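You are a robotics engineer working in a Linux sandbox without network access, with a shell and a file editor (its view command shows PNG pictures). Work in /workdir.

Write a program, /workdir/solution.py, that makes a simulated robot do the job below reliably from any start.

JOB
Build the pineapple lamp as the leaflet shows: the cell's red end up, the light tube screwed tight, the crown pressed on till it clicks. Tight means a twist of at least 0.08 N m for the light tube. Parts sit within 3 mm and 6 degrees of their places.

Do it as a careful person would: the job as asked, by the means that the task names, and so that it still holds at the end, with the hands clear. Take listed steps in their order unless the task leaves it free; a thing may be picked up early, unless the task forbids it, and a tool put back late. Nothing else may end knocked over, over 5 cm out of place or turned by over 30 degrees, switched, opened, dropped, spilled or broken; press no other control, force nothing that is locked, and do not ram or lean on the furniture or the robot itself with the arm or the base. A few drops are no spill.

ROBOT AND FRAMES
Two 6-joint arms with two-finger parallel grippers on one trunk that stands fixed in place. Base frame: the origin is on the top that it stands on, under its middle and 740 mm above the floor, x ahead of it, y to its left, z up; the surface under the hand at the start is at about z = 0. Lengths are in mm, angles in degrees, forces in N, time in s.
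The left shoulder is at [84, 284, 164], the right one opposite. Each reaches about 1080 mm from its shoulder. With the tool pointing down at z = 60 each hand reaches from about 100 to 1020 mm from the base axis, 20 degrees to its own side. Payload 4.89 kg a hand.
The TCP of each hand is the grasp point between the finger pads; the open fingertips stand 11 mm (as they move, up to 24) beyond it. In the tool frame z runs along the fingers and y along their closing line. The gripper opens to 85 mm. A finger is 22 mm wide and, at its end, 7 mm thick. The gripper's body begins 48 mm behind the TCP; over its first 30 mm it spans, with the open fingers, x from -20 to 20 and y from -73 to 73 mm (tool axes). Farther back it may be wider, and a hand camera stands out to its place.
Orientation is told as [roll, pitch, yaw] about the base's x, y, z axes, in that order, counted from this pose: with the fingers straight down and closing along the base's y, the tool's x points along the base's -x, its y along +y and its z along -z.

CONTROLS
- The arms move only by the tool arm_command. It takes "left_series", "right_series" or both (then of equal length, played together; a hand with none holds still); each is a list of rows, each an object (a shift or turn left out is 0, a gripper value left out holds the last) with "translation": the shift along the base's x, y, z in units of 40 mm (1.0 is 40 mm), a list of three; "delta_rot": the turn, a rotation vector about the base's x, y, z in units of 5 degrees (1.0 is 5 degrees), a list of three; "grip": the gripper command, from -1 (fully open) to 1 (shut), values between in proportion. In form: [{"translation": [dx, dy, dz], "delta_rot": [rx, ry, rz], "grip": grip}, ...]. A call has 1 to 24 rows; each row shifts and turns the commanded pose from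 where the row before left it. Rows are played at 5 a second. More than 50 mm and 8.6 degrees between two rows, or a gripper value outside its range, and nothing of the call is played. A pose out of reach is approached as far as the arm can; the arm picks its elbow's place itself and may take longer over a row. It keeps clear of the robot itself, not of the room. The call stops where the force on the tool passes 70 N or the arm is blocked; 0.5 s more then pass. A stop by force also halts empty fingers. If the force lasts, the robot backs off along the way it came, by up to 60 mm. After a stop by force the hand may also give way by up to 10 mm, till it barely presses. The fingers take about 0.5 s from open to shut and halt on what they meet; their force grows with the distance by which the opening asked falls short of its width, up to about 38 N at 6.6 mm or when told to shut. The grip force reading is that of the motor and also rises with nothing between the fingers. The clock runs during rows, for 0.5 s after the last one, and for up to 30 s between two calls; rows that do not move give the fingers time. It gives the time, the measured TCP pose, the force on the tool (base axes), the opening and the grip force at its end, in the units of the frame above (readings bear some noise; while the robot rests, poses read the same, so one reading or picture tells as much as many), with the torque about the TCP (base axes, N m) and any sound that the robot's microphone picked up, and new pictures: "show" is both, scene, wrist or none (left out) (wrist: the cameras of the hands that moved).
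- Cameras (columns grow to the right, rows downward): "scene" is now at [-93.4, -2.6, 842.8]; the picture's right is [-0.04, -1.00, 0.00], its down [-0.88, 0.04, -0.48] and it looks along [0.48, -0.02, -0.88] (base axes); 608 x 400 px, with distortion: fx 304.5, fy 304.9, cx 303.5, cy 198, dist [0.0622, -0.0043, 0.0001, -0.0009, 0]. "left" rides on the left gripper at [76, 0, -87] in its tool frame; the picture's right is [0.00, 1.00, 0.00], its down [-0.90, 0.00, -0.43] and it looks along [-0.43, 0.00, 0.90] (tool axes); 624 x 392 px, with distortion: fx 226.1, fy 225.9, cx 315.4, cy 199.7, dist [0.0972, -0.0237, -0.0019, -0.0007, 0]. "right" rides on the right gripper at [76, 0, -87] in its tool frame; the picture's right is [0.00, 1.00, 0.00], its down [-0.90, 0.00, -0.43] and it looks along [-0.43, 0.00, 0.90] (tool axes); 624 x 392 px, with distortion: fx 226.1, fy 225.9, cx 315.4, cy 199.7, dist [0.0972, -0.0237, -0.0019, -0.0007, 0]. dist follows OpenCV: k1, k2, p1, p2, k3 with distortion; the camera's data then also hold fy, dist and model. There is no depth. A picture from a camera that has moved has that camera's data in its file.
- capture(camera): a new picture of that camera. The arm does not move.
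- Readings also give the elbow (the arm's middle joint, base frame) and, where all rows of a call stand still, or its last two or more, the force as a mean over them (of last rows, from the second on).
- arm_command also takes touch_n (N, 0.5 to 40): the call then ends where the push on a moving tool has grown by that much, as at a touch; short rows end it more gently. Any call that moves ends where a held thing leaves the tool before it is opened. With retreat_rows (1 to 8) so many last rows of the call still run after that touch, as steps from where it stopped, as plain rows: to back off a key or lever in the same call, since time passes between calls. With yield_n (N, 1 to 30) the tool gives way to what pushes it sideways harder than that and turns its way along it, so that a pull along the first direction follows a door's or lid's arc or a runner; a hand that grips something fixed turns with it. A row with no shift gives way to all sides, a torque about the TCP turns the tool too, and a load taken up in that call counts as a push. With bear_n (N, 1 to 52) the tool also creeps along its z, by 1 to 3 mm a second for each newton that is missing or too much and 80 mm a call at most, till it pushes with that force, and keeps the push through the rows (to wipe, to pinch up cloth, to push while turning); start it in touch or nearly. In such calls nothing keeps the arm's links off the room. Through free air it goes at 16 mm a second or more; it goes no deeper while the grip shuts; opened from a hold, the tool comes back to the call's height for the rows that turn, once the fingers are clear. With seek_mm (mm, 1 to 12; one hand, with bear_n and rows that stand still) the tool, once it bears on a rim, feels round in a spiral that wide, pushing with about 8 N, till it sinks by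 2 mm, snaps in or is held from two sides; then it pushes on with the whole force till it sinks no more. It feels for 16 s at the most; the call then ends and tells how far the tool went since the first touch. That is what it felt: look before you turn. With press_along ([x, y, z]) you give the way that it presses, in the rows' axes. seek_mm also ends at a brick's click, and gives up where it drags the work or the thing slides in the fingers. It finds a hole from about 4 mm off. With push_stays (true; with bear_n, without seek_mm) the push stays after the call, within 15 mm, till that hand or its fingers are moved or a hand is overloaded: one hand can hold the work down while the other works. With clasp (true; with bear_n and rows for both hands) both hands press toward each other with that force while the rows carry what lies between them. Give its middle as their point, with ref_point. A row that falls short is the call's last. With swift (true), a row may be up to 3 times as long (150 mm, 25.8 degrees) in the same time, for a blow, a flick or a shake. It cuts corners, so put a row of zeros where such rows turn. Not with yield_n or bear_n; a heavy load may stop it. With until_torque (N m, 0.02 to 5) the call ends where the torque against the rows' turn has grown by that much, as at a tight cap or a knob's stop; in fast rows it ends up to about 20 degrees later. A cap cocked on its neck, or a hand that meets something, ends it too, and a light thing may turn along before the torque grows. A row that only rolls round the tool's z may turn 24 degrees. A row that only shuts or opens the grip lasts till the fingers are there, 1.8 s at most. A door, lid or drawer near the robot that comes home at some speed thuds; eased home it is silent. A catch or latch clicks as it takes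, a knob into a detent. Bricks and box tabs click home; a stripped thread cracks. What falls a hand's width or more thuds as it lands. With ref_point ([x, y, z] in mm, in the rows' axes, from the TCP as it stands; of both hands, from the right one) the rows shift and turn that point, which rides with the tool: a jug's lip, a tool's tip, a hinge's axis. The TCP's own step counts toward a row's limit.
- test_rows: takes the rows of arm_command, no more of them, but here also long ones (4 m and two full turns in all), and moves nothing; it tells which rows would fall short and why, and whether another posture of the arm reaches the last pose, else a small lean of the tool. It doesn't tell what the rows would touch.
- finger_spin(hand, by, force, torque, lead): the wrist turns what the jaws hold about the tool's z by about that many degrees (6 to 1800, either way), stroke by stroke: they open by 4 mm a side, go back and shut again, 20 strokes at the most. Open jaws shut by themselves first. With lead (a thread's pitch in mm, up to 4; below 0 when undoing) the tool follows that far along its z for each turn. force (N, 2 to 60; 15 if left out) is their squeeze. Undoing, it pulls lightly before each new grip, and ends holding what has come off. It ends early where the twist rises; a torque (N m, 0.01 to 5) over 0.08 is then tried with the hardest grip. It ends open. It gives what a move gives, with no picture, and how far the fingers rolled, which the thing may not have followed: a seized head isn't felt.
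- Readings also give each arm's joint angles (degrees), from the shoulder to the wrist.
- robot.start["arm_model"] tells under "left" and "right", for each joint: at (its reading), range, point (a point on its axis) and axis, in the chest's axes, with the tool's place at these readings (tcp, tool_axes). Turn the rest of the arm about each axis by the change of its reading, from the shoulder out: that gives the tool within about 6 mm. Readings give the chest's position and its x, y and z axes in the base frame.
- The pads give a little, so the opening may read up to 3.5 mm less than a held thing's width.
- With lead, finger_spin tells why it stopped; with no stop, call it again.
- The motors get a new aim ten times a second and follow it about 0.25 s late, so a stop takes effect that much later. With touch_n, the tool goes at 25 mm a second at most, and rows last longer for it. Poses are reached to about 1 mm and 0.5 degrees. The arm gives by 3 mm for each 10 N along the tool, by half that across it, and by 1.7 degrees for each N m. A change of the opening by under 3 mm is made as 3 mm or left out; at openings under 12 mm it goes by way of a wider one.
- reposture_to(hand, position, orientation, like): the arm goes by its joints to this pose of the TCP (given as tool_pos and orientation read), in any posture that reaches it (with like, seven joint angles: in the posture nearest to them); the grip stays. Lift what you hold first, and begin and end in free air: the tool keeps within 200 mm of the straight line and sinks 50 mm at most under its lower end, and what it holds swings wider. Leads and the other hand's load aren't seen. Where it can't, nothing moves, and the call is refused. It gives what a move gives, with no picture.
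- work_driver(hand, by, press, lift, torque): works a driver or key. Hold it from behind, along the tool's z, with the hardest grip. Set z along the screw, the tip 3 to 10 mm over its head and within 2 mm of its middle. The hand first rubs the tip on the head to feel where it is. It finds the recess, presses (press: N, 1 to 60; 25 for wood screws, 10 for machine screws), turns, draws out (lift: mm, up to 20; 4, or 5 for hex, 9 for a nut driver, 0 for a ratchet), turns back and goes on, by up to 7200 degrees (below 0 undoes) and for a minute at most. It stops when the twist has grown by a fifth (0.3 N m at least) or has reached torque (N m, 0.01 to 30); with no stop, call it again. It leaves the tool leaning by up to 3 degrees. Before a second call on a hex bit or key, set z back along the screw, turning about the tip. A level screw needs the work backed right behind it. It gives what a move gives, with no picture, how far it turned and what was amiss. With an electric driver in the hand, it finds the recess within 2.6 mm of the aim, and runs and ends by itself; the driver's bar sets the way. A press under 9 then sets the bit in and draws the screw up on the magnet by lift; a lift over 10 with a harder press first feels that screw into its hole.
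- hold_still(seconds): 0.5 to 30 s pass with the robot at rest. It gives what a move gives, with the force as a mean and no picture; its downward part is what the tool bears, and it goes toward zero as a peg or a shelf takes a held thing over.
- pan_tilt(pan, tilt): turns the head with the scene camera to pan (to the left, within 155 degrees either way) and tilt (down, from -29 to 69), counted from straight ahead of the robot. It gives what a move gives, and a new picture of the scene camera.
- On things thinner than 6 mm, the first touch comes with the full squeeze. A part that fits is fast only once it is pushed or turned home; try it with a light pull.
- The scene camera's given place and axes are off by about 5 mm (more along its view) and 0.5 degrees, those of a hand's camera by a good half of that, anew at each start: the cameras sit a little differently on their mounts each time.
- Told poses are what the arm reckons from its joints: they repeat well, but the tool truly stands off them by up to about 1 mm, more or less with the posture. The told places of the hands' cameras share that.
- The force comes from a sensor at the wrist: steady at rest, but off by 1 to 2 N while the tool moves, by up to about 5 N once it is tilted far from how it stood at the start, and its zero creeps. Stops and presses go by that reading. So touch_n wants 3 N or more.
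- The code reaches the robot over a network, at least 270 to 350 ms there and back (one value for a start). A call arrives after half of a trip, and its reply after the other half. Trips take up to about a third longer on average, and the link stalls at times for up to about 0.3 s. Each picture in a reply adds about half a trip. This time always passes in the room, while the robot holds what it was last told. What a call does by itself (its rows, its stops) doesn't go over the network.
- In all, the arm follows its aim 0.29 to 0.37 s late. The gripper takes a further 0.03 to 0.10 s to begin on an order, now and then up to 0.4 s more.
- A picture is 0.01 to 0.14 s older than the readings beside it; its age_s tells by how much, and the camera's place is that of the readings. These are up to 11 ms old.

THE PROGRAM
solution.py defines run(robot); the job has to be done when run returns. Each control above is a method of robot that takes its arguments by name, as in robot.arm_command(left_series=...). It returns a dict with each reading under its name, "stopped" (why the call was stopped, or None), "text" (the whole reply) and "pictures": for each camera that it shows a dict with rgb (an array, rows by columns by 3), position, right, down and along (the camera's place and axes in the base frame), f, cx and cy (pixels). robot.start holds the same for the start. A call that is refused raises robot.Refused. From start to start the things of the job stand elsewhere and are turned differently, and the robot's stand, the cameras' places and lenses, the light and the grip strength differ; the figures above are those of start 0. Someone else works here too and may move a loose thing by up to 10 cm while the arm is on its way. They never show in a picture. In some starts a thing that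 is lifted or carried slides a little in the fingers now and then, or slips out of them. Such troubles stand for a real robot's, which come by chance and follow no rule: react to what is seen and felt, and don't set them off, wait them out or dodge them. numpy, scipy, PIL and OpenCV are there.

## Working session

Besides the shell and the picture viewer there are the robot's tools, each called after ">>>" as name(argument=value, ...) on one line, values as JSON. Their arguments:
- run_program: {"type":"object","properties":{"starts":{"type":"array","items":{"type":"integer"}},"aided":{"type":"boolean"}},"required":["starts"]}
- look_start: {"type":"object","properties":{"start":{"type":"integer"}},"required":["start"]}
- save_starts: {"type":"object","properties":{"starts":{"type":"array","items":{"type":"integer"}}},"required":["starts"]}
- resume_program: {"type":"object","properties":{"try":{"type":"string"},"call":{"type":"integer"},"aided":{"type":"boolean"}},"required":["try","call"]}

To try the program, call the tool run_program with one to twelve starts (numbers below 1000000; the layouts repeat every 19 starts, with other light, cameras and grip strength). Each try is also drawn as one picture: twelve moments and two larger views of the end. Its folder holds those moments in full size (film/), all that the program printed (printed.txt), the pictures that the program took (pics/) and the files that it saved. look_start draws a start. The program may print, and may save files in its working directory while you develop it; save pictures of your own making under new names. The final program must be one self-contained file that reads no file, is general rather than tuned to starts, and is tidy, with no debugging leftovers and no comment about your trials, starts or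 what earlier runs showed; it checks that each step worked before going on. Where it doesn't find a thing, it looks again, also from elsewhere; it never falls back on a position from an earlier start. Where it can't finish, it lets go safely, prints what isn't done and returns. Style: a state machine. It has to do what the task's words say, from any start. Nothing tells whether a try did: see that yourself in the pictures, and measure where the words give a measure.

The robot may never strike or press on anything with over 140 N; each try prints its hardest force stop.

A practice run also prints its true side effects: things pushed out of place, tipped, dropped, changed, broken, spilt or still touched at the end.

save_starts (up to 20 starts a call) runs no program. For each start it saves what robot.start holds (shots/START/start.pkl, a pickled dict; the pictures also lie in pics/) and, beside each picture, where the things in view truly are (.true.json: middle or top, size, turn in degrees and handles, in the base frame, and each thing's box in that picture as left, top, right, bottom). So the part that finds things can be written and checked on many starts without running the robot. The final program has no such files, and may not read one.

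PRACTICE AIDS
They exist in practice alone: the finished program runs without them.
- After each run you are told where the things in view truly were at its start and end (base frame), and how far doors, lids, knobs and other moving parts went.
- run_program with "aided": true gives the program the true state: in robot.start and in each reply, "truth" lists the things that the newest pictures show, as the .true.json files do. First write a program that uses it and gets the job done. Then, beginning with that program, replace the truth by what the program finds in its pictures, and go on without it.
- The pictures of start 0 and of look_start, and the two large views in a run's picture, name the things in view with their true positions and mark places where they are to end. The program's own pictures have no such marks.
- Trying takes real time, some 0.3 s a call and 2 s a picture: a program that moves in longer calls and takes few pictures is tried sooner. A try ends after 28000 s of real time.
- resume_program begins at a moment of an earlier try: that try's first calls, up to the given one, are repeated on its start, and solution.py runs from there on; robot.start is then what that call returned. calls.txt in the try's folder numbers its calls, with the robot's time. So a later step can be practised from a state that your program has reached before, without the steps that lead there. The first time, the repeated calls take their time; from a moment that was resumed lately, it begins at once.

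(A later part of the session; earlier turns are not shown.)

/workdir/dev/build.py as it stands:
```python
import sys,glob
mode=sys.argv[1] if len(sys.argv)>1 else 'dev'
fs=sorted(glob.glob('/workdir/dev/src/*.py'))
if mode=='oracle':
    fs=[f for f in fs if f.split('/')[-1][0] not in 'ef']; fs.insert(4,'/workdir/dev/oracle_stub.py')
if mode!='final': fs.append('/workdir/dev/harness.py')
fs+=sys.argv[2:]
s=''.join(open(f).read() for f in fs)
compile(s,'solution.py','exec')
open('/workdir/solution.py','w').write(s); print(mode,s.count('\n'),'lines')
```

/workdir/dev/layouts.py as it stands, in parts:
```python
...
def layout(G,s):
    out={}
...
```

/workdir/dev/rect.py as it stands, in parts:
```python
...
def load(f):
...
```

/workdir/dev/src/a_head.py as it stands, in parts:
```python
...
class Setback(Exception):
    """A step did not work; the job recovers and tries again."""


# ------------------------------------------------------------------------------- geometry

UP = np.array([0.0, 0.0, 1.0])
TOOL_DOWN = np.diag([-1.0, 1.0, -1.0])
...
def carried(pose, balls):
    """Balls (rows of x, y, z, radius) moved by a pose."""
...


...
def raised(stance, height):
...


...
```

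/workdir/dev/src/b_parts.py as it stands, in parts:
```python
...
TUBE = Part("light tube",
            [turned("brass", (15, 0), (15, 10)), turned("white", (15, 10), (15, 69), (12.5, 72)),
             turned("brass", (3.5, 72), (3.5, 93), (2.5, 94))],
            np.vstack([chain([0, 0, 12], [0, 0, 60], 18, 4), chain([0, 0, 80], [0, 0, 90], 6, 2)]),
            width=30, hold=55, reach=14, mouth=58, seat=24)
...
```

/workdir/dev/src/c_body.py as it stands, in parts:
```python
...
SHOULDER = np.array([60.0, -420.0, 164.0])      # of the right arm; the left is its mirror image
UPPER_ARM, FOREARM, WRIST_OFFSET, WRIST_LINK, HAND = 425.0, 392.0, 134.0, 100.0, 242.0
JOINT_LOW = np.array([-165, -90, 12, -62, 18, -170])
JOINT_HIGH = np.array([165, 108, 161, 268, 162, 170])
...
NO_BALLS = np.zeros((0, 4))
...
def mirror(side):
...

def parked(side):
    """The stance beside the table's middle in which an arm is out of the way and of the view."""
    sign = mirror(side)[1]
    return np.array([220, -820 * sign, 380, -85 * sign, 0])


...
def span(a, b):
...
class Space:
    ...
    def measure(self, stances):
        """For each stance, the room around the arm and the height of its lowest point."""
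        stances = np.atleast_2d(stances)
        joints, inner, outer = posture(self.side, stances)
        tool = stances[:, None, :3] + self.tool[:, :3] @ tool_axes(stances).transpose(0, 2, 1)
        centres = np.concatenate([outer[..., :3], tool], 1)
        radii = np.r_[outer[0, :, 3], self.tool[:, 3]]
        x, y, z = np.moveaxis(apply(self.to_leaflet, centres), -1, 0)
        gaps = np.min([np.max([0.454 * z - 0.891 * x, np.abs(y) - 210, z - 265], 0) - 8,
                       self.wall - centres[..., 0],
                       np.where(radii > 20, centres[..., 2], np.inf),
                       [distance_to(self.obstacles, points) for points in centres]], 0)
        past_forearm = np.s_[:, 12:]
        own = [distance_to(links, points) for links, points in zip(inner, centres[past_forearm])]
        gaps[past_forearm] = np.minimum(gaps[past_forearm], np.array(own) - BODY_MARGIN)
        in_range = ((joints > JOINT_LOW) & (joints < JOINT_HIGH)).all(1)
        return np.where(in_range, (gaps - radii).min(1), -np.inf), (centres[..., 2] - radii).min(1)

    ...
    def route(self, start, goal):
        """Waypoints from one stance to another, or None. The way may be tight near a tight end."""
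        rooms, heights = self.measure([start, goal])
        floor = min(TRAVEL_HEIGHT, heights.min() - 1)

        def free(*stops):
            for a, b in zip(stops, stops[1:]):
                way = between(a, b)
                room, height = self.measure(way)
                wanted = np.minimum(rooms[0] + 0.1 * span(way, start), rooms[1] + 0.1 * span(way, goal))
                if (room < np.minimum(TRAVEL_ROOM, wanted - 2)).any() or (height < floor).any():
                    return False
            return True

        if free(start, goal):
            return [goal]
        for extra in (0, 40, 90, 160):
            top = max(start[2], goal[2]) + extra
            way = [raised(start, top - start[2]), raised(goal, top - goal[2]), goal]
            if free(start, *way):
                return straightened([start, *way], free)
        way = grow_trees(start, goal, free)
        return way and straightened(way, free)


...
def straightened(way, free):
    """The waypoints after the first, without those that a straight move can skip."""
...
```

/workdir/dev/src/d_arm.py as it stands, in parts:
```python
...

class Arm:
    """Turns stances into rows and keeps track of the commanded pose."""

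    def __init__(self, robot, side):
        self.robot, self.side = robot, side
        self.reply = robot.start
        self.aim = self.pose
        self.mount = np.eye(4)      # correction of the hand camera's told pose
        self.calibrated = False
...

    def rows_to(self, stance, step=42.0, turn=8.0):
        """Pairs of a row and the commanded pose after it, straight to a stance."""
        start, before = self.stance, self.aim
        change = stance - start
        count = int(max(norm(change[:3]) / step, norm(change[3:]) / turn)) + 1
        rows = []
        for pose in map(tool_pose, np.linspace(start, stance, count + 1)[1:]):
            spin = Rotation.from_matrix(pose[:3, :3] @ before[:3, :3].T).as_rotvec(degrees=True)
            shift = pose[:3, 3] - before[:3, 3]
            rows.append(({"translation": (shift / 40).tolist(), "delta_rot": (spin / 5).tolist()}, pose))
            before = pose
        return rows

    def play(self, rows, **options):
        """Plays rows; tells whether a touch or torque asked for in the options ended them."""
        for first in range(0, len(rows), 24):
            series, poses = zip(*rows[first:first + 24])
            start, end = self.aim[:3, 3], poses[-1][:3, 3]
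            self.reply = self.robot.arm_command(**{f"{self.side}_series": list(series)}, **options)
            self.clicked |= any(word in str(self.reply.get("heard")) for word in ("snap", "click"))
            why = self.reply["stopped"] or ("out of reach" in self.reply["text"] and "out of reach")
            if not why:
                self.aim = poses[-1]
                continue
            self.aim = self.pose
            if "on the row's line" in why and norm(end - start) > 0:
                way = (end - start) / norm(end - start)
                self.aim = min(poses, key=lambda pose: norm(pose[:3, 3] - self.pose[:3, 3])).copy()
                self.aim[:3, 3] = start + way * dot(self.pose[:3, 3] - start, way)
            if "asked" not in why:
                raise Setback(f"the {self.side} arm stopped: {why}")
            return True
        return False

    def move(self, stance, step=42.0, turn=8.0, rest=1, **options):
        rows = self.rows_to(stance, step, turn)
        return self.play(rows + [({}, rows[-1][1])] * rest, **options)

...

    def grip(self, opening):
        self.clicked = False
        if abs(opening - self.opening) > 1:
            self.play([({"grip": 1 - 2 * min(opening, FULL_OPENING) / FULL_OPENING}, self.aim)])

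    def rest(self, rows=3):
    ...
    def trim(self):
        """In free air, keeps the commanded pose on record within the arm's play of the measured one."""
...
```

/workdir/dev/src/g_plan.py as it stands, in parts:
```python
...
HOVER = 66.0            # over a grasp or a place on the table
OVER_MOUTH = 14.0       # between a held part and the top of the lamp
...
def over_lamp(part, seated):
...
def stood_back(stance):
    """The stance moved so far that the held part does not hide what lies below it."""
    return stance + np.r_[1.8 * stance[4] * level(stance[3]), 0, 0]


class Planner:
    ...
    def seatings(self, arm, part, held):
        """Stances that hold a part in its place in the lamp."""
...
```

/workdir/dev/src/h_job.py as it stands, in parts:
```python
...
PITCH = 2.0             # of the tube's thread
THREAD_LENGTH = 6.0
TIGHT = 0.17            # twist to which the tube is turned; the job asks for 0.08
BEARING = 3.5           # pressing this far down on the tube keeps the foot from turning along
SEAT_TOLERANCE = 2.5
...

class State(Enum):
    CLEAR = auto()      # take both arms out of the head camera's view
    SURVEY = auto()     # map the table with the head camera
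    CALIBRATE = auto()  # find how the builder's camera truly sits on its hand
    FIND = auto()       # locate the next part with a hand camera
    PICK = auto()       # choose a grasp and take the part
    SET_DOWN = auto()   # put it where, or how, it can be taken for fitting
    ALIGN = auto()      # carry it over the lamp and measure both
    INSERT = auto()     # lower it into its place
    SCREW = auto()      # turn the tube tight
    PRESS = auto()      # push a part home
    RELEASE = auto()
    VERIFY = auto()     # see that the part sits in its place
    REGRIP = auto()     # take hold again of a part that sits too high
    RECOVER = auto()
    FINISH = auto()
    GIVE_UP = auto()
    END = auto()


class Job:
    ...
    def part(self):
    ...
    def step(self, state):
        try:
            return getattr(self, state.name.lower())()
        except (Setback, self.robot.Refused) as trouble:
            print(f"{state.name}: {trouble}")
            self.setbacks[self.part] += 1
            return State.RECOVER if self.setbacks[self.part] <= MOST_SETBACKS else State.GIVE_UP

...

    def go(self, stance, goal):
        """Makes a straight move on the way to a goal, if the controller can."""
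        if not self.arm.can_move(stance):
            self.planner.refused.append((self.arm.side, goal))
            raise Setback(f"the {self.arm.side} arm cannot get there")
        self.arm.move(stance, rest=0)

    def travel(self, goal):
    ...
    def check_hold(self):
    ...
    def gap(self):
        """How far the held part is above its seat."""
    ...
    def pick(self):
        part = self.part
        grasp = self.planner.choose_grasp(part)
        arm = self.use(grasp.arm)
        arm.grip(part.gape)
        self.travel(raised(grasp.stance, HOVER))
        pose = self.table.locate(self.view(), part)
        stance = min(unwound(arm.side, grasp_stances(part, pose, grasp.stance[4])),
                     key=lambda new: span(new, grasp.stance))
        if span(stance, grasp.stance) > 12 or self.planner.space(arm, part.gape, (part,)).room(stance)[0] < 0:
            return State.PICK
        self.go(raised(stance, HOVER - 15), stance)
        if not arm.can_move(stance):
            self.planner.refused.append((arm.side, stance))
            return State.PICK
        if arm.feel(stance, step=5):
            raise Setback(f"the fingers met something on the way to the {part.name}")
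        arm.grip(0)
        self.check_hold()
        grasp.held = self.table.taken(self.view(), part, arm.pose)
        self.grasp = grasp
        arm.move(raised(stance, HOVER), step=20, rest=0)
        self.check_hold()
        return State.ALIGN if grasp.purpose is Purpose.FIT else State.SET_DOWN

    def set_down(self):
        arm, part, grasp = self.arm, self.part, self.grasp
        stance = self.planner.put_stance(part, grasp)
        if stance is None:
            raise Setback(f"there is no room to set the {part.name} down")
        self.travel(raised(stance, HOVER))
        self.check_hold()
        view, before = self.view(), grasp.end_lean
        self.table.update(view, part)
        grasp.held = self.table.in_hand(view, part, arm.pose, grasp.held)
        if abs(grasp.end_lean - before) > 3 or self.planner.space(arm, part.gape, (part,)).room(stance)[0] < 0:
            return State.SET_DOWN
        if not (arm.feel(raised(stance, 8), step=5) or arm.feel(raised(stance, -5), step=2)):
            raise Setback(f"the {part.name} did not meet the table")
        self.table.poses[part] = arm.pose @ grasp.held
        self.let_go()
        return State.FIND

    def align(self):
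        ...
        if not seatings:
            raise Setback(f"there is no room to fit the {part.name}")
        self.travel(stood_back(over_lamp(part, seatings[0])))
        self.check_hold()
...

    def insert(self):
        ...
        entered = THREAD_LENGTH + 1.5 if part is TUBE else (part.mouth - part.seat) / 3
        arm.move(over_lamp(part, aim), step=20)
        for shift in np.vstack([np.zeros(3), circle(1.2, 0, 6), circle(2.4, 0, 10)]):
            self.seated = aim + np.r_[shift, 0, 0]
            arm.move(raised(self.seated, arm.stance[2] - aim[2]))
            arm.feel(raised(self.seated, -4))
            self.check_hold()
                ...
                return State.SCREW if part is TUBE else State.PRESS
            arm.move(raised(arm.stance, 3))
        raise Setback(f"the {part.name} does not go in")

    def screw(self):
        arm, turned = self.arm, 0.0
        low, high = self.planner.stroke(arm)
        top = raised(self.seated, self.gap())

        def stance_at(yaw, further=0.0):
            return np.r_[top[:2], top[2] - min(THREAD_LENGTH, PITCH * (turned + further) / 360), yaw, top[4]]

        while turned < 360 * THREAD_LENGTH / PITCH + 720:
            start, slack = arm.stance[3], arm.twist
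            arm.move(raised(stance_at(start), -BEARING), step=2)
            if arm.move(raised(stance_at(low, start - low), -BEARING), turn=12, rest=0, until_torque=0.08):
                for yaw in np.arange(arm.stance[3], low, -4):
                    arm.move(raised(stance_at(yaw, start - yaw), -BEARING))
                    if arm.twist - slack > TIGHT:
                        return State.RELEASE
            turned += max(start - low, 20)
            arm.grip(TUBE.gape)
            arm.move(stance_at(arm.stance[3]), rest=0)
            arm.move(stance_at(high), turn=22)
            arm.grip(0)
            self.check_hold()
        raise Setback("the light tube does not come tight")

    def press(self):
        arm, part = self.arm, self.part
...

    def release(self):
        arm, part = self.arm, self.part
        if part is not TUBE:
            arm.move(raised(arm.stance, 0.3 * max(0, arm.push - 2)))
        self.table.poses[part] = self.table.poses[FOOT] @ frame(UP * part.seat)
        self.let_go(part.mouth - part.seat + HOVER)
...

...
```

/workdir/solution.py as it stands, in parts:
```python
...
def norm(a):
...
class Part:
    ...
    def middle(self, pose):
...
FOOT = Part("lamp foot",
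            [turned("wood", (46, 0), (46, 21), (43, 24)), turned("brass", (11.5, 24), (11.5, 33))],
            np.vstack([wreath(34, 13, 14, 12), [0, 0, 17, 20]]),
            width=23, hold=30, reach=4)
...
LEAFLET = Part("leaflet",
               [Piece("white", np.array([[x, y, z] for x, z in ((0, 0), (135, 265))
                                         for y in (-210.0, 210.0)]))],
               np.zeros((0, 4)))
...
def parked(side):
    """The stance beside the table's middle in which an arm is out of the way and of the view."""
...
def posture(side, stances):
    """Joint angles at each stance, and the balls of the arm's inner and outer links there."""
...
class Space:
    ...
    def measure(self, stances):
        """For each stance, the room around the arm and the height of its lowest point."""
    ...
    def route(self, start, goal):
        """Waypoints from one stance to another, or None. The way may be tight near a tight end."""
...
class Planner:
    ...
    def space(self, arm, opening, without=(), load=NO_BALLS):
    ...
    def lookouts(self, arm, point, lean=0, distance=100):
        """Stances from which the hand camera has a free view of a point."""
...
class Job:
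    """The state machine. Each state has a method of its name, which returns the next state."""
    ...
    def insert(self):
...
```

View /workdir/v/m.png

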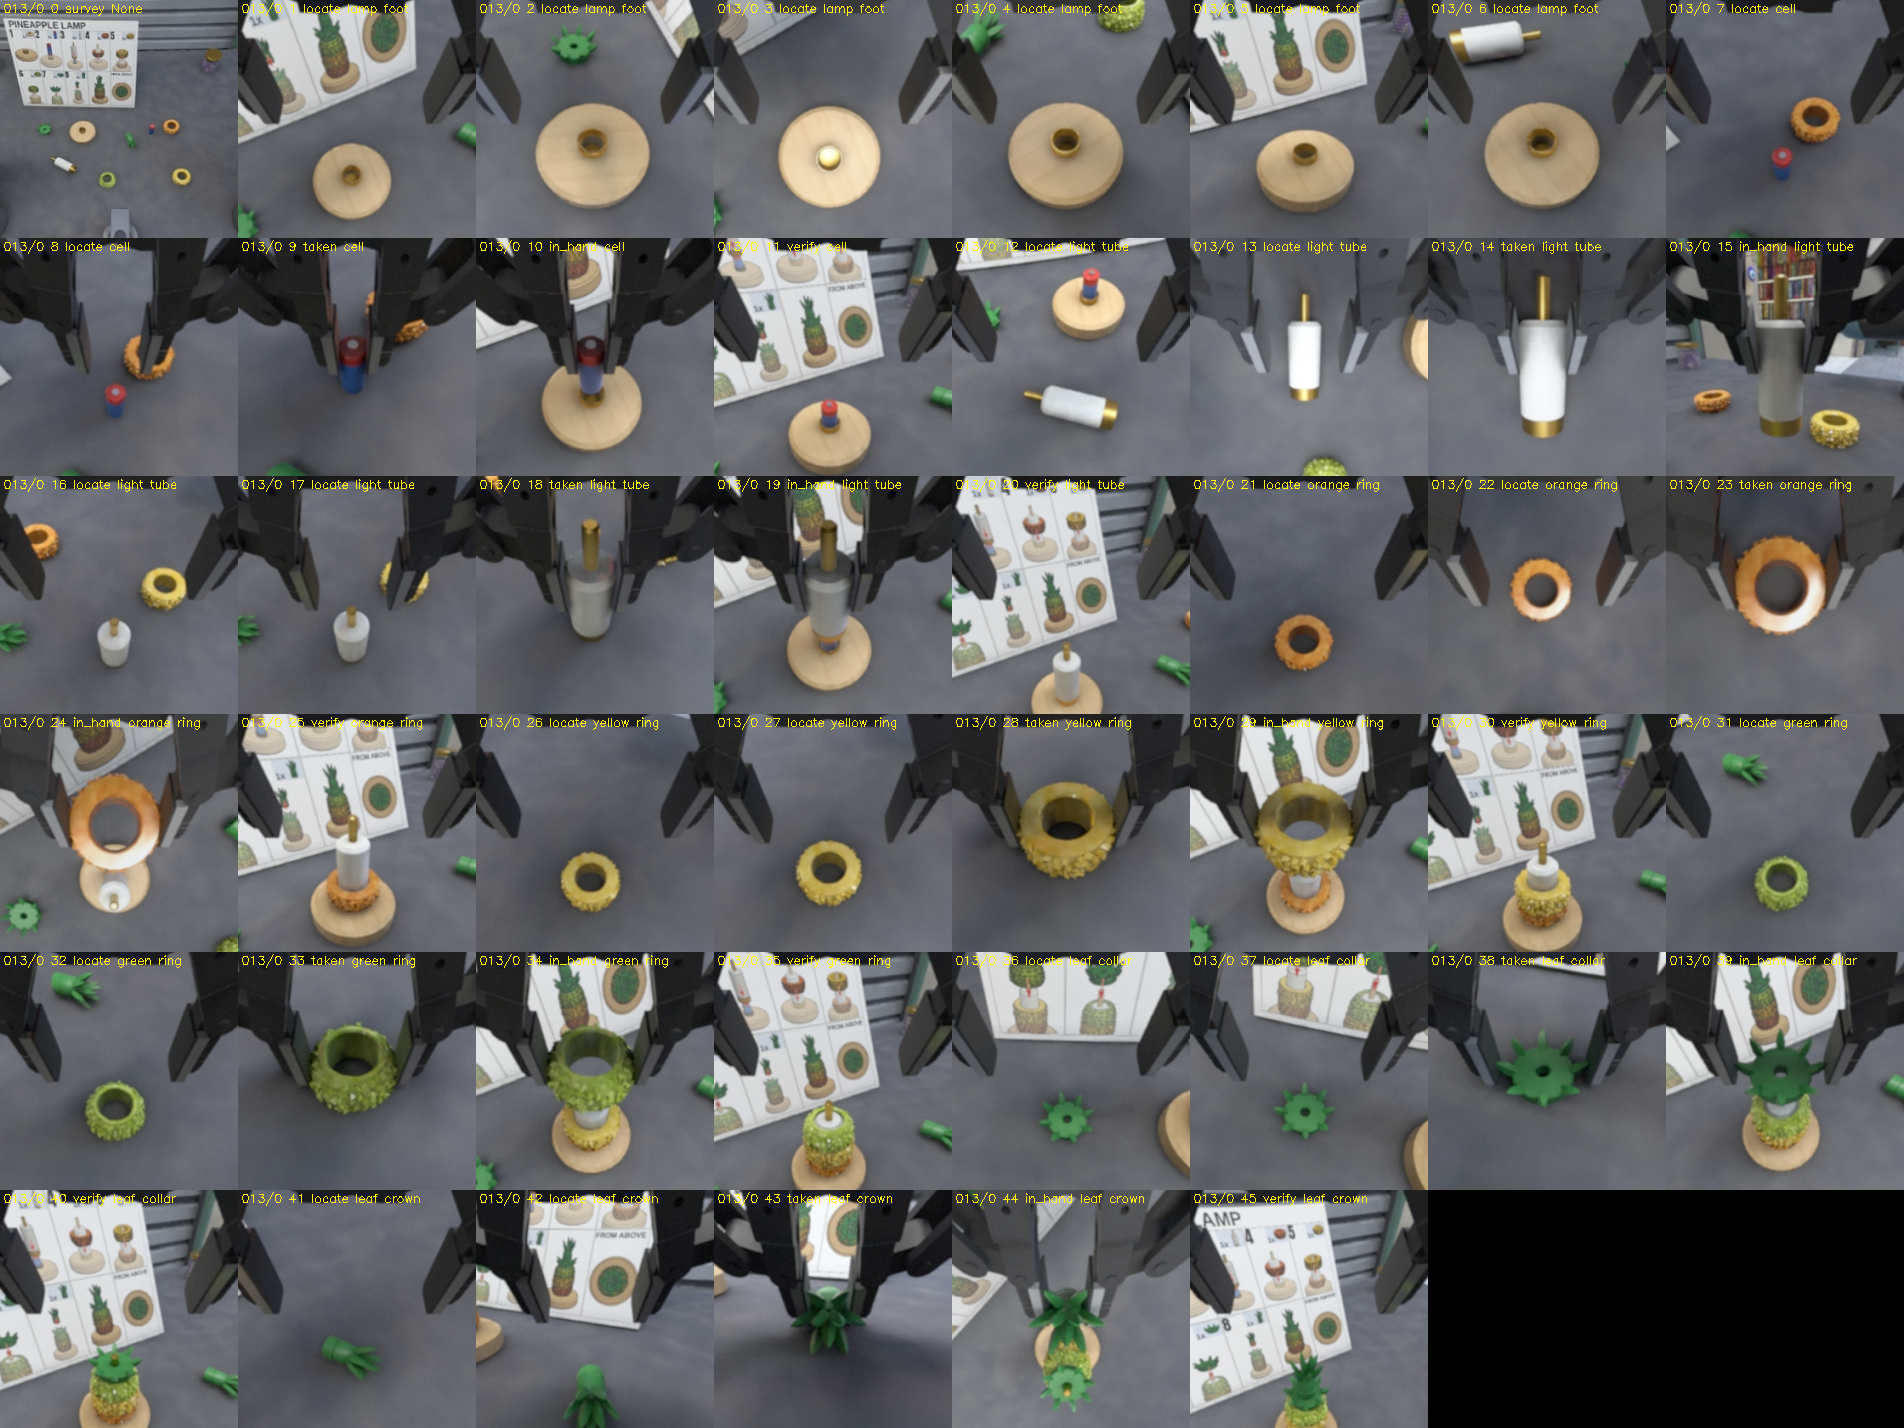

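```bash
cd /workdir && cat > /tmp/t.py <<'E'
import sys,time,pickle; sys.path.insert(0,'dev')
exec(open('solution.py').read())
import layouts
class R: pass
s=10
r=R(); r.start=pickle.load(open(f'shots/{s}/start.pkl','rb'))
job=Job(r); L=layouts.layout(globals(),s); job.table.leaflet=L.pop(LEAFLET); job.table.poses=L
a=job.arms[0]
g=job.planner.lookouts(a,FOOT.middle(L[FOOT]),0,140)[0]
sp=job.planner.space(a,85); w=sp.route(parked('left'),g); print(w)
S=np.linspace(w[0],w[1],24)[1:]
for k,(q,m,s) in enumerate(zip(posture('left',S)[0],sp.measure(S)[0],S)): print(k+1,q,round(m),round(norm(s[:2]-[60,420])))
E
python3 /tmp/t.py
```

```text
[array([220., 820., 540.,  85.,   0.]), array([  2., 128., 540., -75.,   0.]), array([  2., 128., 157., -75.,   0.])]
1 [-87.46  -8.43  68.16  59.73  90.    -9.42] 260 399
2 [-88.82 -12.58  71.36  58.78  90.   -17.73] 266 368
3 [-90.45 -16.65  74.12  57.47  90.   -26.32] 266 337
4 [-92.46 -20.67  76.47  55.79  90.   -35.29] 249 305
5 [-95.02 -24.67  78.42  53.75  90.   -44.8 ] 232 274
6 [-98.38 -28.66  79.96  51.3   90.   -55.11] 221 243
7 [-103.05  -32.71   81.08   48.37   90.    -66.75] 220 211
8 [-110.2   -36.96   81.71   44.75   90.    -80.85] 201 180
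9 [-123.84  -41.97   81.58   39.61   90.   -101.45] 146 149
10 [-146.66  -47.27   80.04   32.77   90.   -131.22] 83 119
11 [-141.09  -47.27   80.04   32.77   90.   -132.61] 90 89
12 [-130.1   -47.27   80.04   32.77   90.   -128.58] 112 60
13 [-103.56  -47.27   80.04   32.77   90.   -108.99] 180 38
14 [-52.15 -47.27  80.04  32.77  90.   -64.54] 25 35
15 [-19.16 -47.27  80.04  32.77  90.   -38.51] 130 54
16 [ -5.86 -47.27  80.04  32.77  90.   -32.16] 173 82
17 [  0.58 -47.27  80.04  32.77  90.   -32.68] 172 111
18 [ 23.57 -43.57  81.29  37.72  90.   -16.65] 198 142
19 [ 45.84 -38.03  81.77  43.73  90.    -1.34] 199 173
20 [ 57.25 -33.69  81.28  47.59  90.     3.12] 170 204
21 [ 64.81 -29.61  80.27  50.66  90.     3.72] 142 235
22 [ 70.29 -25.61  78.82  53.21  90.     2.25] 116 266
23 [ 74.48 -21.62  76.97  55.34  90.    -0.52] 90 298
```

```bash
cd /workdir && python3 - <<'E'
def sub(f,a,b):
    s=open(f).read(); assert a in s,(f,a); open(f,'w').write(s.replace(a,b))
def cut(f,a,b,new):
    s=open(f).read(); i=s.index(a); j=s.index(b,i); open(f,'w').write(s[:i]+new+s[j:])
open('dev/ed.py','w').write('''import glob
def path(f): return f if '/' in f else glob.glob('/workdir/dev/src/'+f+'_*.py')[0]
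def sub(f,a,b):
    f=path(f); s=open(f).read(); assert a in s,(f,a); open(f,'w').write(s.replace(a,b))
def cut(f,a,b,new):
    f=path(f); s=open(f).read(); i=s.index(a); j=s.index(b,i) if b else len(s); open(f,'w').write(s[:i]+new+s[j:])
''')
f='dev/src/c_body.py'
sub(f,'''        in_range = ((joints > JOINT_LOW) & (joints < JOINT_HIGH)).all(1)
''','''        off_base_axis = norm(outer[:, -1, :2] - inner[:, 0, :2]) > 1.5 * WRIST_OFFSET
        in_range = off_base_axis & ((joints > JOINT_LOW) & (joints < JOINT_HIGH)).all(1)
''')
cut(f,'        for extra in (0, 40, 90, 160):','        way = grow_trees','''        round_shoulder = np.r_[(SHOULDER + [330, 0, 0]) * mirror(self.side), (start[3:] + goal[3:]) / 2]
        for extra, detour in product((0, 40, 90, 160), ([], [round_shoulder])):
            top = max(start[2], goal[2]) + extra
            way = [*(raised(stop, top - stop[2]) for stop in (start, *detour, goal)), goal]
            if free(start, *way):
                return straightened([start, *way], free)
''')
f='dev/src/d_arm.py'
cut(f,'    def rows_to','    def play','''    def rows_along(self, way, step, turn, rest):
        """Pairs of a row and the commanded pose after it, straight from stance to stance."""
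        rows, start, before = [], self.stance, self.aim
        for stance in way:
            change = stance - start
            count = int(max(norm(change[:3]) / step, norm(change[3:]) / turn)) + 1
            for pose in map(tool_pose, np.linspace(start, stance, count + 1)[1:]):
                spin = Rotation.from_matrix(pose[:3, :3] @ before[:3, :3].T).as_rotvec(degrees=True)
                shift = pose[:3, 3] - before[:3, 3]
                rows.append(({"translation": (shift / 40).tolist(), "delta_rot": (spin / 5).tolist()}, pose))
                before = pose
            rows += [({}, before)] * rest
            start = stance
        return rows

''')
cut(f,'    def move','    def grip','''    def move(self, *way, step=46.0, turn=8.2, rest=1, **options):
        return self.play(self.rows_along(way, step, turn, rest), **options)

    def can_move(self, *way):
        """Asks the controller whether it would get along a way."""
        stretch = max(1, len(self.rows_along(way, 20, 8, 0)) / (MOST_ROWS - len(way)))
        rows = [row for row, _ in self.rows_along(way, 20 * stretch, 8 * stretch, 0)]
        return "fall short" not in self.robot.test_rows(**{f"{self.side}_series": rows})["text"]

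    def feel(self, stance, step=3.0):
        """Moves gently toward a stance; tells whether something was touched on the way."""
        return self.move(stance, step=step, touch_n=5)

    def bearing(self, force):
        """The stance at which the hand would press down with a given force."""
        return raised(self.stance, (self.push - force) * GIVE)

''')
sub(f,'range(0, len(rows), 24)','range(0, len(rows), MOST_ROWS)'); sub(f,'first + 24','first + MOST_ROWS')
sub(f,'class Arm:','''MOST_ROWS = 24
GIVE = 0.3      # how far the arm gives for each newton


class Arm:''')
f='dev/src/h_job.py'
cut(f,'    def go(self','    def park','''    def travel(self, goal, *onward):
        """Goes round all obstacles to a goal, provided that the arm could go on from there."""
        arm, load, without = self.arm, NO_BALLS, ()
        if span(arm.stance, goal) < 2:
            return
        if self.grasp:
            load, without = carried(self.grasp.held, self.part.balls), (self.part,)
        way = self.planner.space(arm, arm.opening, without, load).route(arm.stance, goal)
        if way is None or not arm.can_move(*way, *onward):
            self.planner.refused.append((arm.side, goal))
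            raise NoWay(f"the {arm.side} arm cannot get there")
        arm.move(*way)
        arm.trim()

''')
sub(f,'''        except (Setback, self.robot.Refused) as trouble:
''','''        except (Setback, self.robot.Refused) as trouble:
            if isinstance(trouble, NoWay) and len(self.planner.refused) % 8:
                return state
''')
sub(f,"self.travel(raised(grasp.stance, HOVER))","self.travel(raised(grasp.stance, HOVER), grasp.stance)")
sub(f,"self.travel(raised(stance, HOVER))","self.travel(raised(stance, HOVER), stance)")
sub(f,"self.travel(stood_back(over_lamp(part, seatings[0])))","above = over_lamp(part, seatings[0])\n        self.travel(stood_back(above), above, seatings[0])")
cut(f,"        self.go(raised(stance, HOVER - 15)","        if arm.feel(stance, step=5)","        arm.move(raised(stance, HOVER - 20), rest=0)\n")
sub(f,'''            arm.move(raised(self.seated, arm.stance[2] - aim[2]))
''','''            arm.move(raised(self.seated, height), step=20)
''')
sub(f,'''        arm.move(over_lamp(part, aim), step=20)
''','''        height = part.mouth - part.seat + OVER_MOUTH
''')
sub(f,'''            arm.move(raised(arm.stance, 3))
''','''            height = self.gap() + 3
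            arm.move(raised(self.seated, height), rest=0)
''')
cut(f,'    def screw','    def press','''    def screw(self):
        arm, turned = self.arm, 0.0
        low, high = self.planner.stroke(arm)
        top = raised(self.seated, self.gap())
        arm.rest()
        slack = arm.twist
        while turned < 360 * THREAD_LENGTH / PITCH + 720:
            stroke = arm.stance[3] - low
            arm.move(arm.bearing(BEARING), step=2, rest=0)
            if arm.move(screwed(arm.stance, stroke), turn=12, rest=0, until_torque=0.08):
                arm.move(arm.bearing(BEARING), step=2, rest=0)
                for _ in range(min(20, int((arm.stance[3] - low) / 2))):
                    arm.move(screwed(arm.bearing(BEARING), 2), rest=2)
                    if arm.twist - slack > TIGHT:
                        return State.RELEASE
            turned += max(stroke - (arm.stance[3] - low), 60)
            arm.grip(TUBE.gape)
            arm.move(raised(arm.stance, BEARING * GIVE), rest=0)
            arm.trim()
            arm.move(np.r_[top[:2], top[2] - min(THREAD_LENGTH, PITCH * turned / 360), high, top[4]], turn=22)
            arm.grip(0)
            self.check_hold()
        raise Setback("the light tube does not come tight")

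''')
sub(f,'BEARING = 3.5           # pressing this far down on the tube keeps','BEARING = 8.0           # pressing down on the tube keeps')
sub(f,'''class State(Enum)''','''def screwed(stance, angle):
    """A stance turned clockwise down the tube's thread."""
    return stance - np.array([0, 0, PITCH * angle / 360, angle, 0])


class State(Enum)''')
sub(f,'''        if part is not TUBE:
            arm.move(raised(arm.stance, 0.3 * max(0, arm.push - 2)))
''','''        if arm.push > 2 * BEARING:
            arm.move(arm.bearing(2))
''')
sub('dev/src/a_head.py','''tries again."""
''','''tries again."""


class NoWay(Setback):
    """A planned stance cannot be reached; nothing has moved."""
''')
sub('dev/src/g_plan.py','''np.r_[1.8 * stance[4] * level''','''np.r_[(35 + stance[4]) * level''')
E
python3 dev/build.py oracle
```

```text
oracle 1127 lines
```

>>> run_program(starts=[10,22,24,26,30,37], aided=true)

```text
start 10: the program ran to its end; ended at 551 s after 329 calls; force stops 0; side effects: none; picture: runs/014_start10/film.png
truly, at the start (base frame, mm): lamp foot middle [2.0, 128.0, 17.0], turned 109.0 degrees; lamp cell middle [142.0, 299.0, 25.0], turned -12.0 degrees; orange crystal ring middle [258.0, 136.0, 12.0], turned -119.0 degrees; yellow crystal ring middle [235.0, -144.0, 12.0], turned 156.0 degrees; green crystal ring middle [154.0, 62.0, 12.0], turned -33.0 degrees; leaf collar middle [264.0, -2.0, 10.0], turned -116.0 degrees; light tube middle [351.0, 262.0, 15.0], turned 48.0 degrees; leaf crown middle [107.0, -30.0, 15.0], turned 145.0 degrees; leaflet middle [443.0, -38.0, 133.0], turned -91.0 degrees; sealed bead pot middle [540.0, 600.0, 39.0], turned -90.0 degrees; sealed bead pot middle [560.0, 510.0, 39.0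], turned -90.0 degrees; sealed bead pot middle [530.0, 880.0, 39.0], turned -90.0 degrees
truly, at the end (base frame, mm): lamp foot middle [3.0, 126.0, 17.0], turned 112.0 degrees; orange crystal ring middle [3.0, 126.0, 36.0], turned -74.0 degrees; yellow crystal ring middle [3.0, 126.0, 60.0], turned 142.0 degrees; green crystal ring middle [3.0, 126.0, 84.0], turned -48.0 degrees; leaf collar middle [3.0, 126.0, 106.0], turned -165.0 degrees; leaf crown middle [3.0, 126.0, 137.0], turned 114.0 degrees
The cell is fitted.
The light tube is fitted.
The orange ring is fitted.
The yellow ring is fitted.
The green ring is fitted.
The leaf collar is fitted.
The leaf crown is fitted.
The lamp is built.
calls 329 real 681 cpu 6

start 22: the program ran to its end; ended at 490 s after 288 calls; force stops 0; side effects: none; picture: runs/014_start22/film.png
truly, at the start (base frame, mm): lamp foot middle [278.0, 67.0, 17.0], turned 81.0 degrees; orange crystal ring middle [249.0, -211.0, 12.0], turned -37.0 degrees; yellow crystal ring middle [380.0, 32.0, 12.0], turned 85.0 degrees; green crystal ring middle [175.0, -50.0, 12.0], turned 45.0 degrees; leaf collar middle [293.0, 210.0, 10.0], turned 121.0 degrees; light tube middle [155.0, 121.0, 15.0], turned 178.0 degrees; leaf crown middle [265.0, -64.0, 15.0], turned -18.0 degrees; sealed bead pot middle [650.0, -410.0, 39.0], turned -90.0 degrees; leaflet middle [532.0, 88.0, 133.0], turned -90.0 degrees; sealed bead pot middle [660.0, 460.0, 39.0], turned -90.0 degrees; sealed bead pot middle [640.0, 550.0, 39.0], turned -90.0 degrees
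truly, at the end (base frame, mm): lamp foot middle [279.0, 65.0, 17.0], turned 83.0 degrees; orange crystal ring middle [279.0, 65.0, 36.0], turned -37.0 degrees; yellow crystal ring middle [279.0, 64.0, 60.0], turned 26.0 degrees; green crystal ring middle [279.0, 64.0, 84.0], turned 60.0 degrees; leaf collar middle [279.0, 65.0, 106.0], turned 90.0 degrees; leaf crown middle [279.0, 65.0, 137.0], turned -133.0 degrees
The cell is fitted.
The light tube is fitted.
The orange ring is fitted.
The yellow ring is fitted.
The green ring is fitted.
The leaf collar is fitted.
The leaf crown is fitted.
The lamp is built.
calls 288 real 588 cpu 5

start 24: the program ran to its end; ended at 529 s after 308 calls; force stops 0; side effects: none; picture: runs/014_start24/film.png
truly, at the start (base frame, mm): lamp foot middle [178.0, 85.0, 17.0], turned 66.0 degrees; lamp cell middle [114.0, 224.0, 25.0], turned -120.0 degrees; yellow crystal ring middle [308.0, 63.0, 12.0], turned -107.0 degrees; green crystal ring middle [240.0, -165.0, 12.0], turned 21.0 degrees; leaf collar middle [355.0, 201.0, 10.0], turned 8.0 degrees; light tube middle [331.0, -20.0, 15.0], turned -167.0 degrees; leaf crown middle [387.0, -196.0, 15.0], turned -167.0 degrees; leaflet middle [558.0, -3.0, 133.0], turned -93.0 degrees; sealed bead pot middle [600.0, -460.0, 39.0], turned -90.0 degrees
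truly, at the end (base frame, mm): lamp foot middle [178.0, 83.0, 17.0], turned 57.0 degrees; orange crystal ring middle [178.0, 83.0, 36.0], turned -16.0 degrees; yellow crystal ring middle [178.0, 83.0, 60.0], turned -121.0 degrees; green crystal ring middle [178.0, 83.0, 84.0], turned 35.0 degrees; leaf collar middle [177.0, 83.0, 106.0], turned 0.0 degrees; leaf crown middle [178.0, 83.0, 137.0], turned -134.0 degrees; orange teardrop stone middle [140.0, 1020.0, 7.0], turned -105.0 degrees
The cell is fitted.
The light tube is fitted.
The orange ring is fitted.
The yellow ring is fitted.
The green ring is fitted.
The leaf collar is fitted.
The leaf crown is fitted.
The lamp is built.
calls 308 real 608 cpu 6

start 26: the program ran to its end; ended at 557 s after 314 calls; force stops 0; side effects: none; picture: runs/014_start26/film.png
truly, at the start (base frame, mm): lamp foot middle [297.0, 126.0, 17.0], turned 52.0 degrees; lamp cell middle [335.0, 336.0, 25.0], turned -158.0 degrees; orange crystal ring middle [255.0, -157.0, 12.0], turned 111.0 degrees; yellow crystal ring middle [359.0, -1.0, 12.0], turned 38.0 degrees; green crystal ring middle [355.0, 256.0, 12.0], turned -140.0 degrees; leaf collar middle [167.0, 109.0, 10.0], turned -103.0 degrees; leaf crown middle [89.0, 48.0, 15.0], turned 169.0 degrees; leaflet middle [554.0, 223.0, 133.0], turned -93.0 degrees; sealed bead pot middle [660.0, 560.0, 39.0], turned -90.0 degrees; sealed bead pot middle [640.0, 650.0, 39.0], turned -90.0 degrees; sealed bead pot middle [650.0, -310.0, 39.0], turned -90.0 degrees
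truly, at the end (base frame, mm): lamp foot middle [297.0, 126.0, 17.0], turned 55.0 degrees; orange crystal ring middle [297.0, 126.0, 36.0], turned 140.0 degrees; yellow crystal ring middle [298.0, 125.0, 60.0], turned 52.0 degrees; green crystal ring middle [298.0, 126.0, 84.0], turned -169.0 degrees; leaf collar middle [298.0, 126.0, 106.0], turned -120.0 degrees; leaf crown middle [297.0, 126.0, 137.0], turned 118.0 degrees
The cell is fitted.
The light tube is fitted.
The orange ring is fitted.
The yellow ring is fitted.
The green ring is fitted.
The leaf collar is fitted.
The leaf crown is fitted.
The lamp is built.
calls 314 real 692 cpu 5

start 30: the program ran to its end; ended at 252 s after 132 calls; force stops 0; side effects: none; picture: runs/014_start30/film.png
truly, at the start (base frame, mm): lamp foot middle [122.0, 83.0, 17.0], turned 109.0 degrees; lamp cell middle [269.0, 117.0, 25.0], turned 131.0 degrees; orange crystal ring middle [251.0, -186.0, 12.0], turned 53.0 degrees; yellow crystal ring middle [278.0, 29.0, 12.0], turned 48.0 degrees; green crystal ring middle [111.0, -62.0, 12.0], turned 119.0 degrees; leaf collar middle [141.0, 243.0, 10.0], turned 16.0 degrees; leaf crown middle [26.0, -162.0, 15.0], turned 48.0 degrees; sealed bead pot middle [560.0, 510.0, 39.0], turned -90.0 degrees; sealed bead pot middle [540.0, 600.0, 39.0], turned -90.0 degrees; leaflet middle [456.0, 155.0, 133.0], turned -93.0 degrees; sealed bead pot middle [550.0, -360.0, 39.0], turned -90.0 degrees
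truly, at the end (base frame, mm): lamp foot middle [122.0, 83.0, 17.0], turned 109.0 degrees; lamp cell middle [122.0, 83.0, 33.0], turned 101.0 degrees; orange crystal ring middle [251.0, -186.0, 12.0], turned 53.0 degrees; yellow crystal ring middle [278.0, 29.0, 12.0], turned 48.0 degrees; green crystal ring middle [111.0, -62.0, 12.0], turned 119.0 degrees; leaf collar middle [141.0, 243.0, 10.0], turned 16.0 degrees; light tube middle [218.0, 378.0, 15.0], turned 65.0 degrees; leaf crown middle [26.0, -162.0, 15.0], turned 48.0 degrees; leaflet middle [456.0, 155.0, 133.0], turned -93.0 degrees; sealed bead pot middle [560.0, 510.0, 39.0], turned -90.0 degrees; sealed bead pot middle [540.0, 600.0, 39.0], turned -90.0 degrees
The cell is fitted.
PICK: there is no room to take the light tube
PICK: there is no room to take the light tube
PICK: there is no room to take the light tube
PICK: there is no room to take the light tube
PICK: there is no room to take the light tube
PICK: there is no room to take the light tube
PICK: there is no room to take the light tube
PICK: there is no room to take the light tube
PICK: there is no room to take the light tube
Not done: light tube, orange ring, yellow ring, green ring, leaf collar, leaf crown
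calls 132 real 216 cpu 4

start 37: the program ran to its end; ended at 583 s after 342 calls; force stops 0; side effects: none; picture: runs/014_start37/film.png
truly, at the start (base frame, mm): lamp foot middle [224.0, 121.0, 17.0], turned -104.0 degrees; lamp cell middle [-6.0, 83.0, 25.0], turned -97.0 degrees; orange crystal ring middle [209.0, -228.0, 12.0], turned -162.0 degrees; yellow crystal ring middle [32.0, 214.0, 12.0], turned 130.0 degrees; green crystal ring middle [121.0, -10.0, 12.0], turned -72.0 degrees; light tube middle [102.0, 137.0, 15.0], turned -175.0 degrees; leaf crown middle [210.0, -135.0, 15.0], turned 28.0 degrees; sealed bead pot middle [560.0, 510.0, 39.0], turned -90.0 degrees; sealed bead pot middle [550.0, -360.0, 39.0], turned -90.0 degrees; leaflet middle [427.0, 16.0, 133.0], turned -91.0 degrees; sealed bead pot middle [540.0, 600.0, 39.0], turned -90.0 degrees
truly, at the end (base frame, mm): lamp foot middle [225.0, 120.0, 17.0], turned -102.0 degrees; orange crystal ring middle [226.0, 121.0, 36.0], turned 78.0 degrees; yellow crystal ring middle [226.0, 120.0, 60.0], turned 159.0 degrees; green crystal ring middle [226.0, 120.0, 84.0], turned 48.0 degrees; leaf collar middle [226.0, 120.0, 106.0], turned 90.0 degrees; leaf crown middle [225.0, 120.0, 137.0], turned 45.0 degrees
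The cell is fitted.
The light tube is fitted.
The orange ring is fitted.
The yellow ring is fitted.
The green ring is fitted.
The leaf collar is fitted.
The leaf crown is fitted.
The lamp is built.
calls 342 real 715 cpu 6
```

```bash
cd /workdir; for r in runs/014*; do echo $r; grep -hE "^slip|test|!!" $r/log.txt | cut -c1-150 | tr '\n' ';'; echo; awk '/^== /{s=$2" "$3" "$4} /touch_n/ && s~/INSERT/ && /stopped/{c[s]++} END{for(k in c) if(c[k]>1) printf "%s:%d  ",k,c[k]; print ""}' $r/log.txt; grep -B3 "== RELEASE light" $r/log.txt | cut -c1-150; grep snap $r/log.txt | cut -c1-150; done; python3 - <<'E'
import pickle,glob,json
ex={}
for f in sorted(glob.glob('/workdir/runs/014*/v000.pkl')):
    s=int(f.split('start')[1].split('/')[0])%19
    n={3:'lamp cell',5:'orange crystal ring',7:'light tube',11:'light tube',18:'leaf collar'}.get(s)
    if n: t=pickle.load(open(f,'rb'))['truth'].get(n); print(s,t); ex[s]=[t] if t else []
json.dump(ex,open('/workdir/dev/extra.json','w'))
E
python3 dev/vm.py '014*' 3 1 "id==0"
```

```text
runs/014_start10
slip cell [-0.47  0.    0.02] -0.09983662628418699;slip cell [0.1 0.  0.1] 9.138506354422482e-07;slip light tube [-0.15  0.    0.03] 0.0001637980928990146;slip light tube [-0.4  0.   0.1] 0.3000007615058533;slip orange ring [-0.64  0.    0.44] 0.3002066430880248;slip yellow ring [-0.15  0.   -0.4 ] -0.20000030460976437;slip green ring [-0.34  0.    0.2 ] -0.1000001523085939;slip leaf collar [ 0.37  0.   -0.5 ] 0.10000015230859388;slip leaf crown [ 0.91  0.   -0.07] 0.20033083301599675;slip leaf crown [-1.75  0.   -0.15] -0.09987720341949569;
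INSERT leaf crown:11  
   137 t260 l n3 [2.1, 126.8, 87.9] [0.2, 0.0, -28.6] F [-0.5, 1.8, 8.4] T [0.18, -0.02, 0.12] o 30.0 48.6  
   138 t262 l n3 [2.1, 126.8, 87.9] [0.2, 0.0, -30.6] F [-0.1, 2.1, 8.7] T [0.11, 0.04, 0.14] o 30.0 49.4  
   139 t263 l n3 [2.3, 126.3, 87.9] [0.1, 0.0, -32.3] F [0.8, 0.9, 7.9] T [0.06, 0.07, 0.27] o 30.0 49.0  
== RELEASE light tube cpu 3
   319 t532 l n2 [11.8, 120.9, 136.1] [-0.4, 35.8, -30.0] F [-3.3, 2.0, 19.3] T [0.17, 0.54, 0.08] o 23.6 48.6 snap 
runs/014_start22
slip cell [0.56 0.   0.16] 0.09983599219417272;slip cell [-0.28  0.    0.7 ] 0.0;slip light tube [-0.88  0.    0.61] 0.09264982467193761;slip light tube [-0.28  0.   -0.1 ] 0.0;slip orange ring [-0.46  0.   -0.2 ] 0.0;slip yellow ring [ 0.81  0.   -0.5 ] 0.09999878153403252;slip green ring [-0.06  0.   -0.3 ] 0.10000060923669538;slip leaf collar [-0.26  0.   -0.4 ] -0.10000060921581744;slip leaf crown [-0.07  0.    0.75] 0.0025345998884276355;
INSERT leaf collar:4  
   139 t257 l n3 [278.7, 65.3, 87.6] [0.1, 0.2, -0.6] F [-2.0, 1.0, 8.2] T [0.09, 0.0, 0.14] o 29.6 45.6  
   140 t259 l n3 [278.7, 65.3, 87.6] [0.1, 0.2, -2.7] F [-2.0, 0.8, 8.5] T [0.11, -0.01, 0.13] o 29.6 45.9  
   141 t260 l n3 [279.2, 65.2, 87.7] [0.1, 0.2, -4.5] F [-1.2, 0.8, 7.9] T [0.05, 0.04, 0.26] o 29.6 45.5  
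== RELEASE light tube cpu 3
   279 t474 l n2 [288.7, 55.7, 134.9] [0.4, 49.2, -44.5] F [1.1, 2.2, 20.4] T [0.41, 0.18, -0.01] o 23.9 45.7 snap 
runs/014_start24
slip cell [0.23 0.   0.08] -0.10002804693105105;slip cell [0.15 0.   0.5 ] 0.10000000000000002;slip light tube [-17.03   0.    11.46] 0.27988693416138943;slip light tube [ 0.  0. -0.] 0.0;slip orange ring [ 0.33  0.   -0.24] 0.0998364129267344;slip orange ring [-0.11  0.    0.16] 0.0;slip yellow ring [-0.66  0.    0.4 ] 0.09999893382406798;slip green ring [ 0.36  0.   -0.  ] 0.09999969537863657;slip leaf collar [ 1.46  0.   -0.3 ] -6.092366954119077e-07;slip leaf crown [ 1.18  0.   -0.55] -0.09567743391841788;
INSERT leaf crown:2  
   137 t249 l n3 [178.0, 84.2, 88.0] [0.1, -0.1, -10.5] F [-1.4, 1.8, 9.5] T [0.02, 0.11, 0.12] o 29.9 37.6  
   138 t250 l n3 [178.1, 84.2, 88.0] [0.1, -0.1, -12.5] F [-1.1, 0.8, 6.2] T [0.05, 0.07, 0.15] o 29.9 37.3  
   139 t252 l n3 [178.3, 84.2, 88.0] [0.1, -0.1, -14.5] F [-1.2, 1.5, 8.9] T [0.05, 0.1, 0.25] o 29.9 37.7  
== RELEASE light tube cpu 3
   298 t509 l n2 [188.7, 72.8, 131.9] [-0.2, 50.3, -45.2] F [-4.9, 4.2, 30.4] T [0.34, 0.21, -0.05] o 24.1 38.2 snap 
runs/014_start26
slip cell [-0.08  0.    0.5 ] -0.10000015230859387;slip light tube [18.15  0.   23.52] 0.08401890051773364;slip light tube [ 0.07  0.   -0.01] 0.10000548335296867;slip orange ring [1.18 0.   0.35] 0.09987688986630161;slip yellow ring [-0.05  0.    0.4 ] 0.2000012184659674;slip green ring [-0.23  0.    0.1 ] -0.10000411230698011;slip leaf collar [0.21 0.   0.3 ] -0.1;slip leaf crown [-0.81  0.   -0.68] -0.0012778525729757462;slip leaf crown [-0.91  0.   -0.27] 4.0949514684029964e-05;
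INSERT leaf crown:12  
   116 t228 l n3 [297.5, 125.4, 87.9] [0.2, -0.3, 16.4] F [-1.5, 1.4, 8.1] T [0.0, 0.12, 0.17] o 30.0 43.8  
   117 t230 l n3 [297.6, 125.4, 87.9] [0.2, -0.3, 14.6] F [-1.7, 1.4, 8.3] T [-0.01, 0.1, 0.16] o 30.0 43.3  
   118 t232 l n3 [297.7, 125.4, 87.9] [0.2, -0.3, 12.4] F [-1.1, 1.2, 8.2] T [0.04, 0.12, 0.23] o 30.0 43.3  
== RELEASE light tube cpu 3
   306 t542 l n2 [306.8, 120.3, 136.8] [-0.1, 35.7, -30.1] F [-2.1, 0.4, 13.4] T [0.21, 0.4, -0.04] o 24.0 43.9 snap 
runs/014_start30
slip cell [-0.05  0.    0.3 ] 1.9663376419740955e-17;!! setback;!! setback;!! setback;!! setback;!! setback;!! setback;!! setback;!! setback;!! setback;

runs/014_start37
slip cell [0.54 0.   0.8 ] 0.1;slip light tube [-2.09  0.    1.92] 0.03049223944729107;slip light tube [ 0.43  0.   -0.5 ] 0.0;slip orange ring [-0.4   0.    0.12] 0.3000001510197876;slip yellow ring [-0.4   0.   -0.04] -3.552713678800501e-15;slip green ring [0.6 0.  0. ] 0.10000030461533195;slip leaf collar [-0.02  0.   -0.37] 0.09995905048531029;slip leaf collar [-0.24  0.    0.3 ] -0.1;slip leaf crown [-0.49  0.    0.32] -0.10047523126836921;slip leaf crown [-0.78  0.   -0.79] 0.0001226903998130524;
INSERT leaf crown:12  INSERT leaf collar:4  
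   116 t215 l n3 [224.7, 120.4, 87.6] [0.1, 0.2, 0.1] F [-2.0, 1.8, 8.7] T [-0.02, 0.07, 0.15] o 29.6 43.9  
   117 t217 l n3 [224.5, 120.4, 87.5] [0.1, 0.2, -2.0] F [-2.1, 1.7, 9.2] T [0.01, 0.04, 0.14] o 29.6 43.2  
   118 t218 l n3 [224.7, 120.4, 87.5] [0.1, 0.2, -3.6] F [-1.8, 1.8, 9.1] T [-0.03, 0.01, 0.25] o 29.6 43.6  
== RELEASE light tube cpu 3
   332 t565 l n2 [232.6, 113.2, 136.1] [-0.2, 35.5, -45.1] F [-3.1, 0.9, 24.0] T [0.27, 0.14, -0.1] o 23.9 43.1 snap 
3 {'name': 'lamp cell', 'centre': [65.0, 275.0, 25.0], 'size': [18.0, 18.0, 50.0], 'yaw': -38.0, 'tilt': 0, 'foot_top_z': [0.0, 50.0]}
5 {'name': 'orange crystal ring', 'centre': [168.0, -327.0, 12.0], 'size': [56.0, 56.0, 24.0], 'yaw': 14.0, 'tilt': 0, 'foot_top_z': [0.0, 24.0]}
7 {'name': 'light tube', 'centre': [188.0, 305.0, 15.0], 'size': [30.0, 30.0, 94.0], 'yaw': -132.0, 'tilt': 90, 'foot_top_z': [0.0, 31.0]}
11 {'name': 'light tube', 'centre': [218.0, 378.0, 15.0], 'size': [30.0, 30.0, 94.0], 'yaw': 65.0, 'tilt': 90, 'foot_top_z': [0.0, 31.0]}
18 {'name': 'leaf collar', 'centre': [164.0, 320.0, 10.0], 'size': [60.0, 60.0, 20.0], 'yaw': 56.0, 'tilt': 0, 'foot_top_z': [0.0, 20.0]}
6
```

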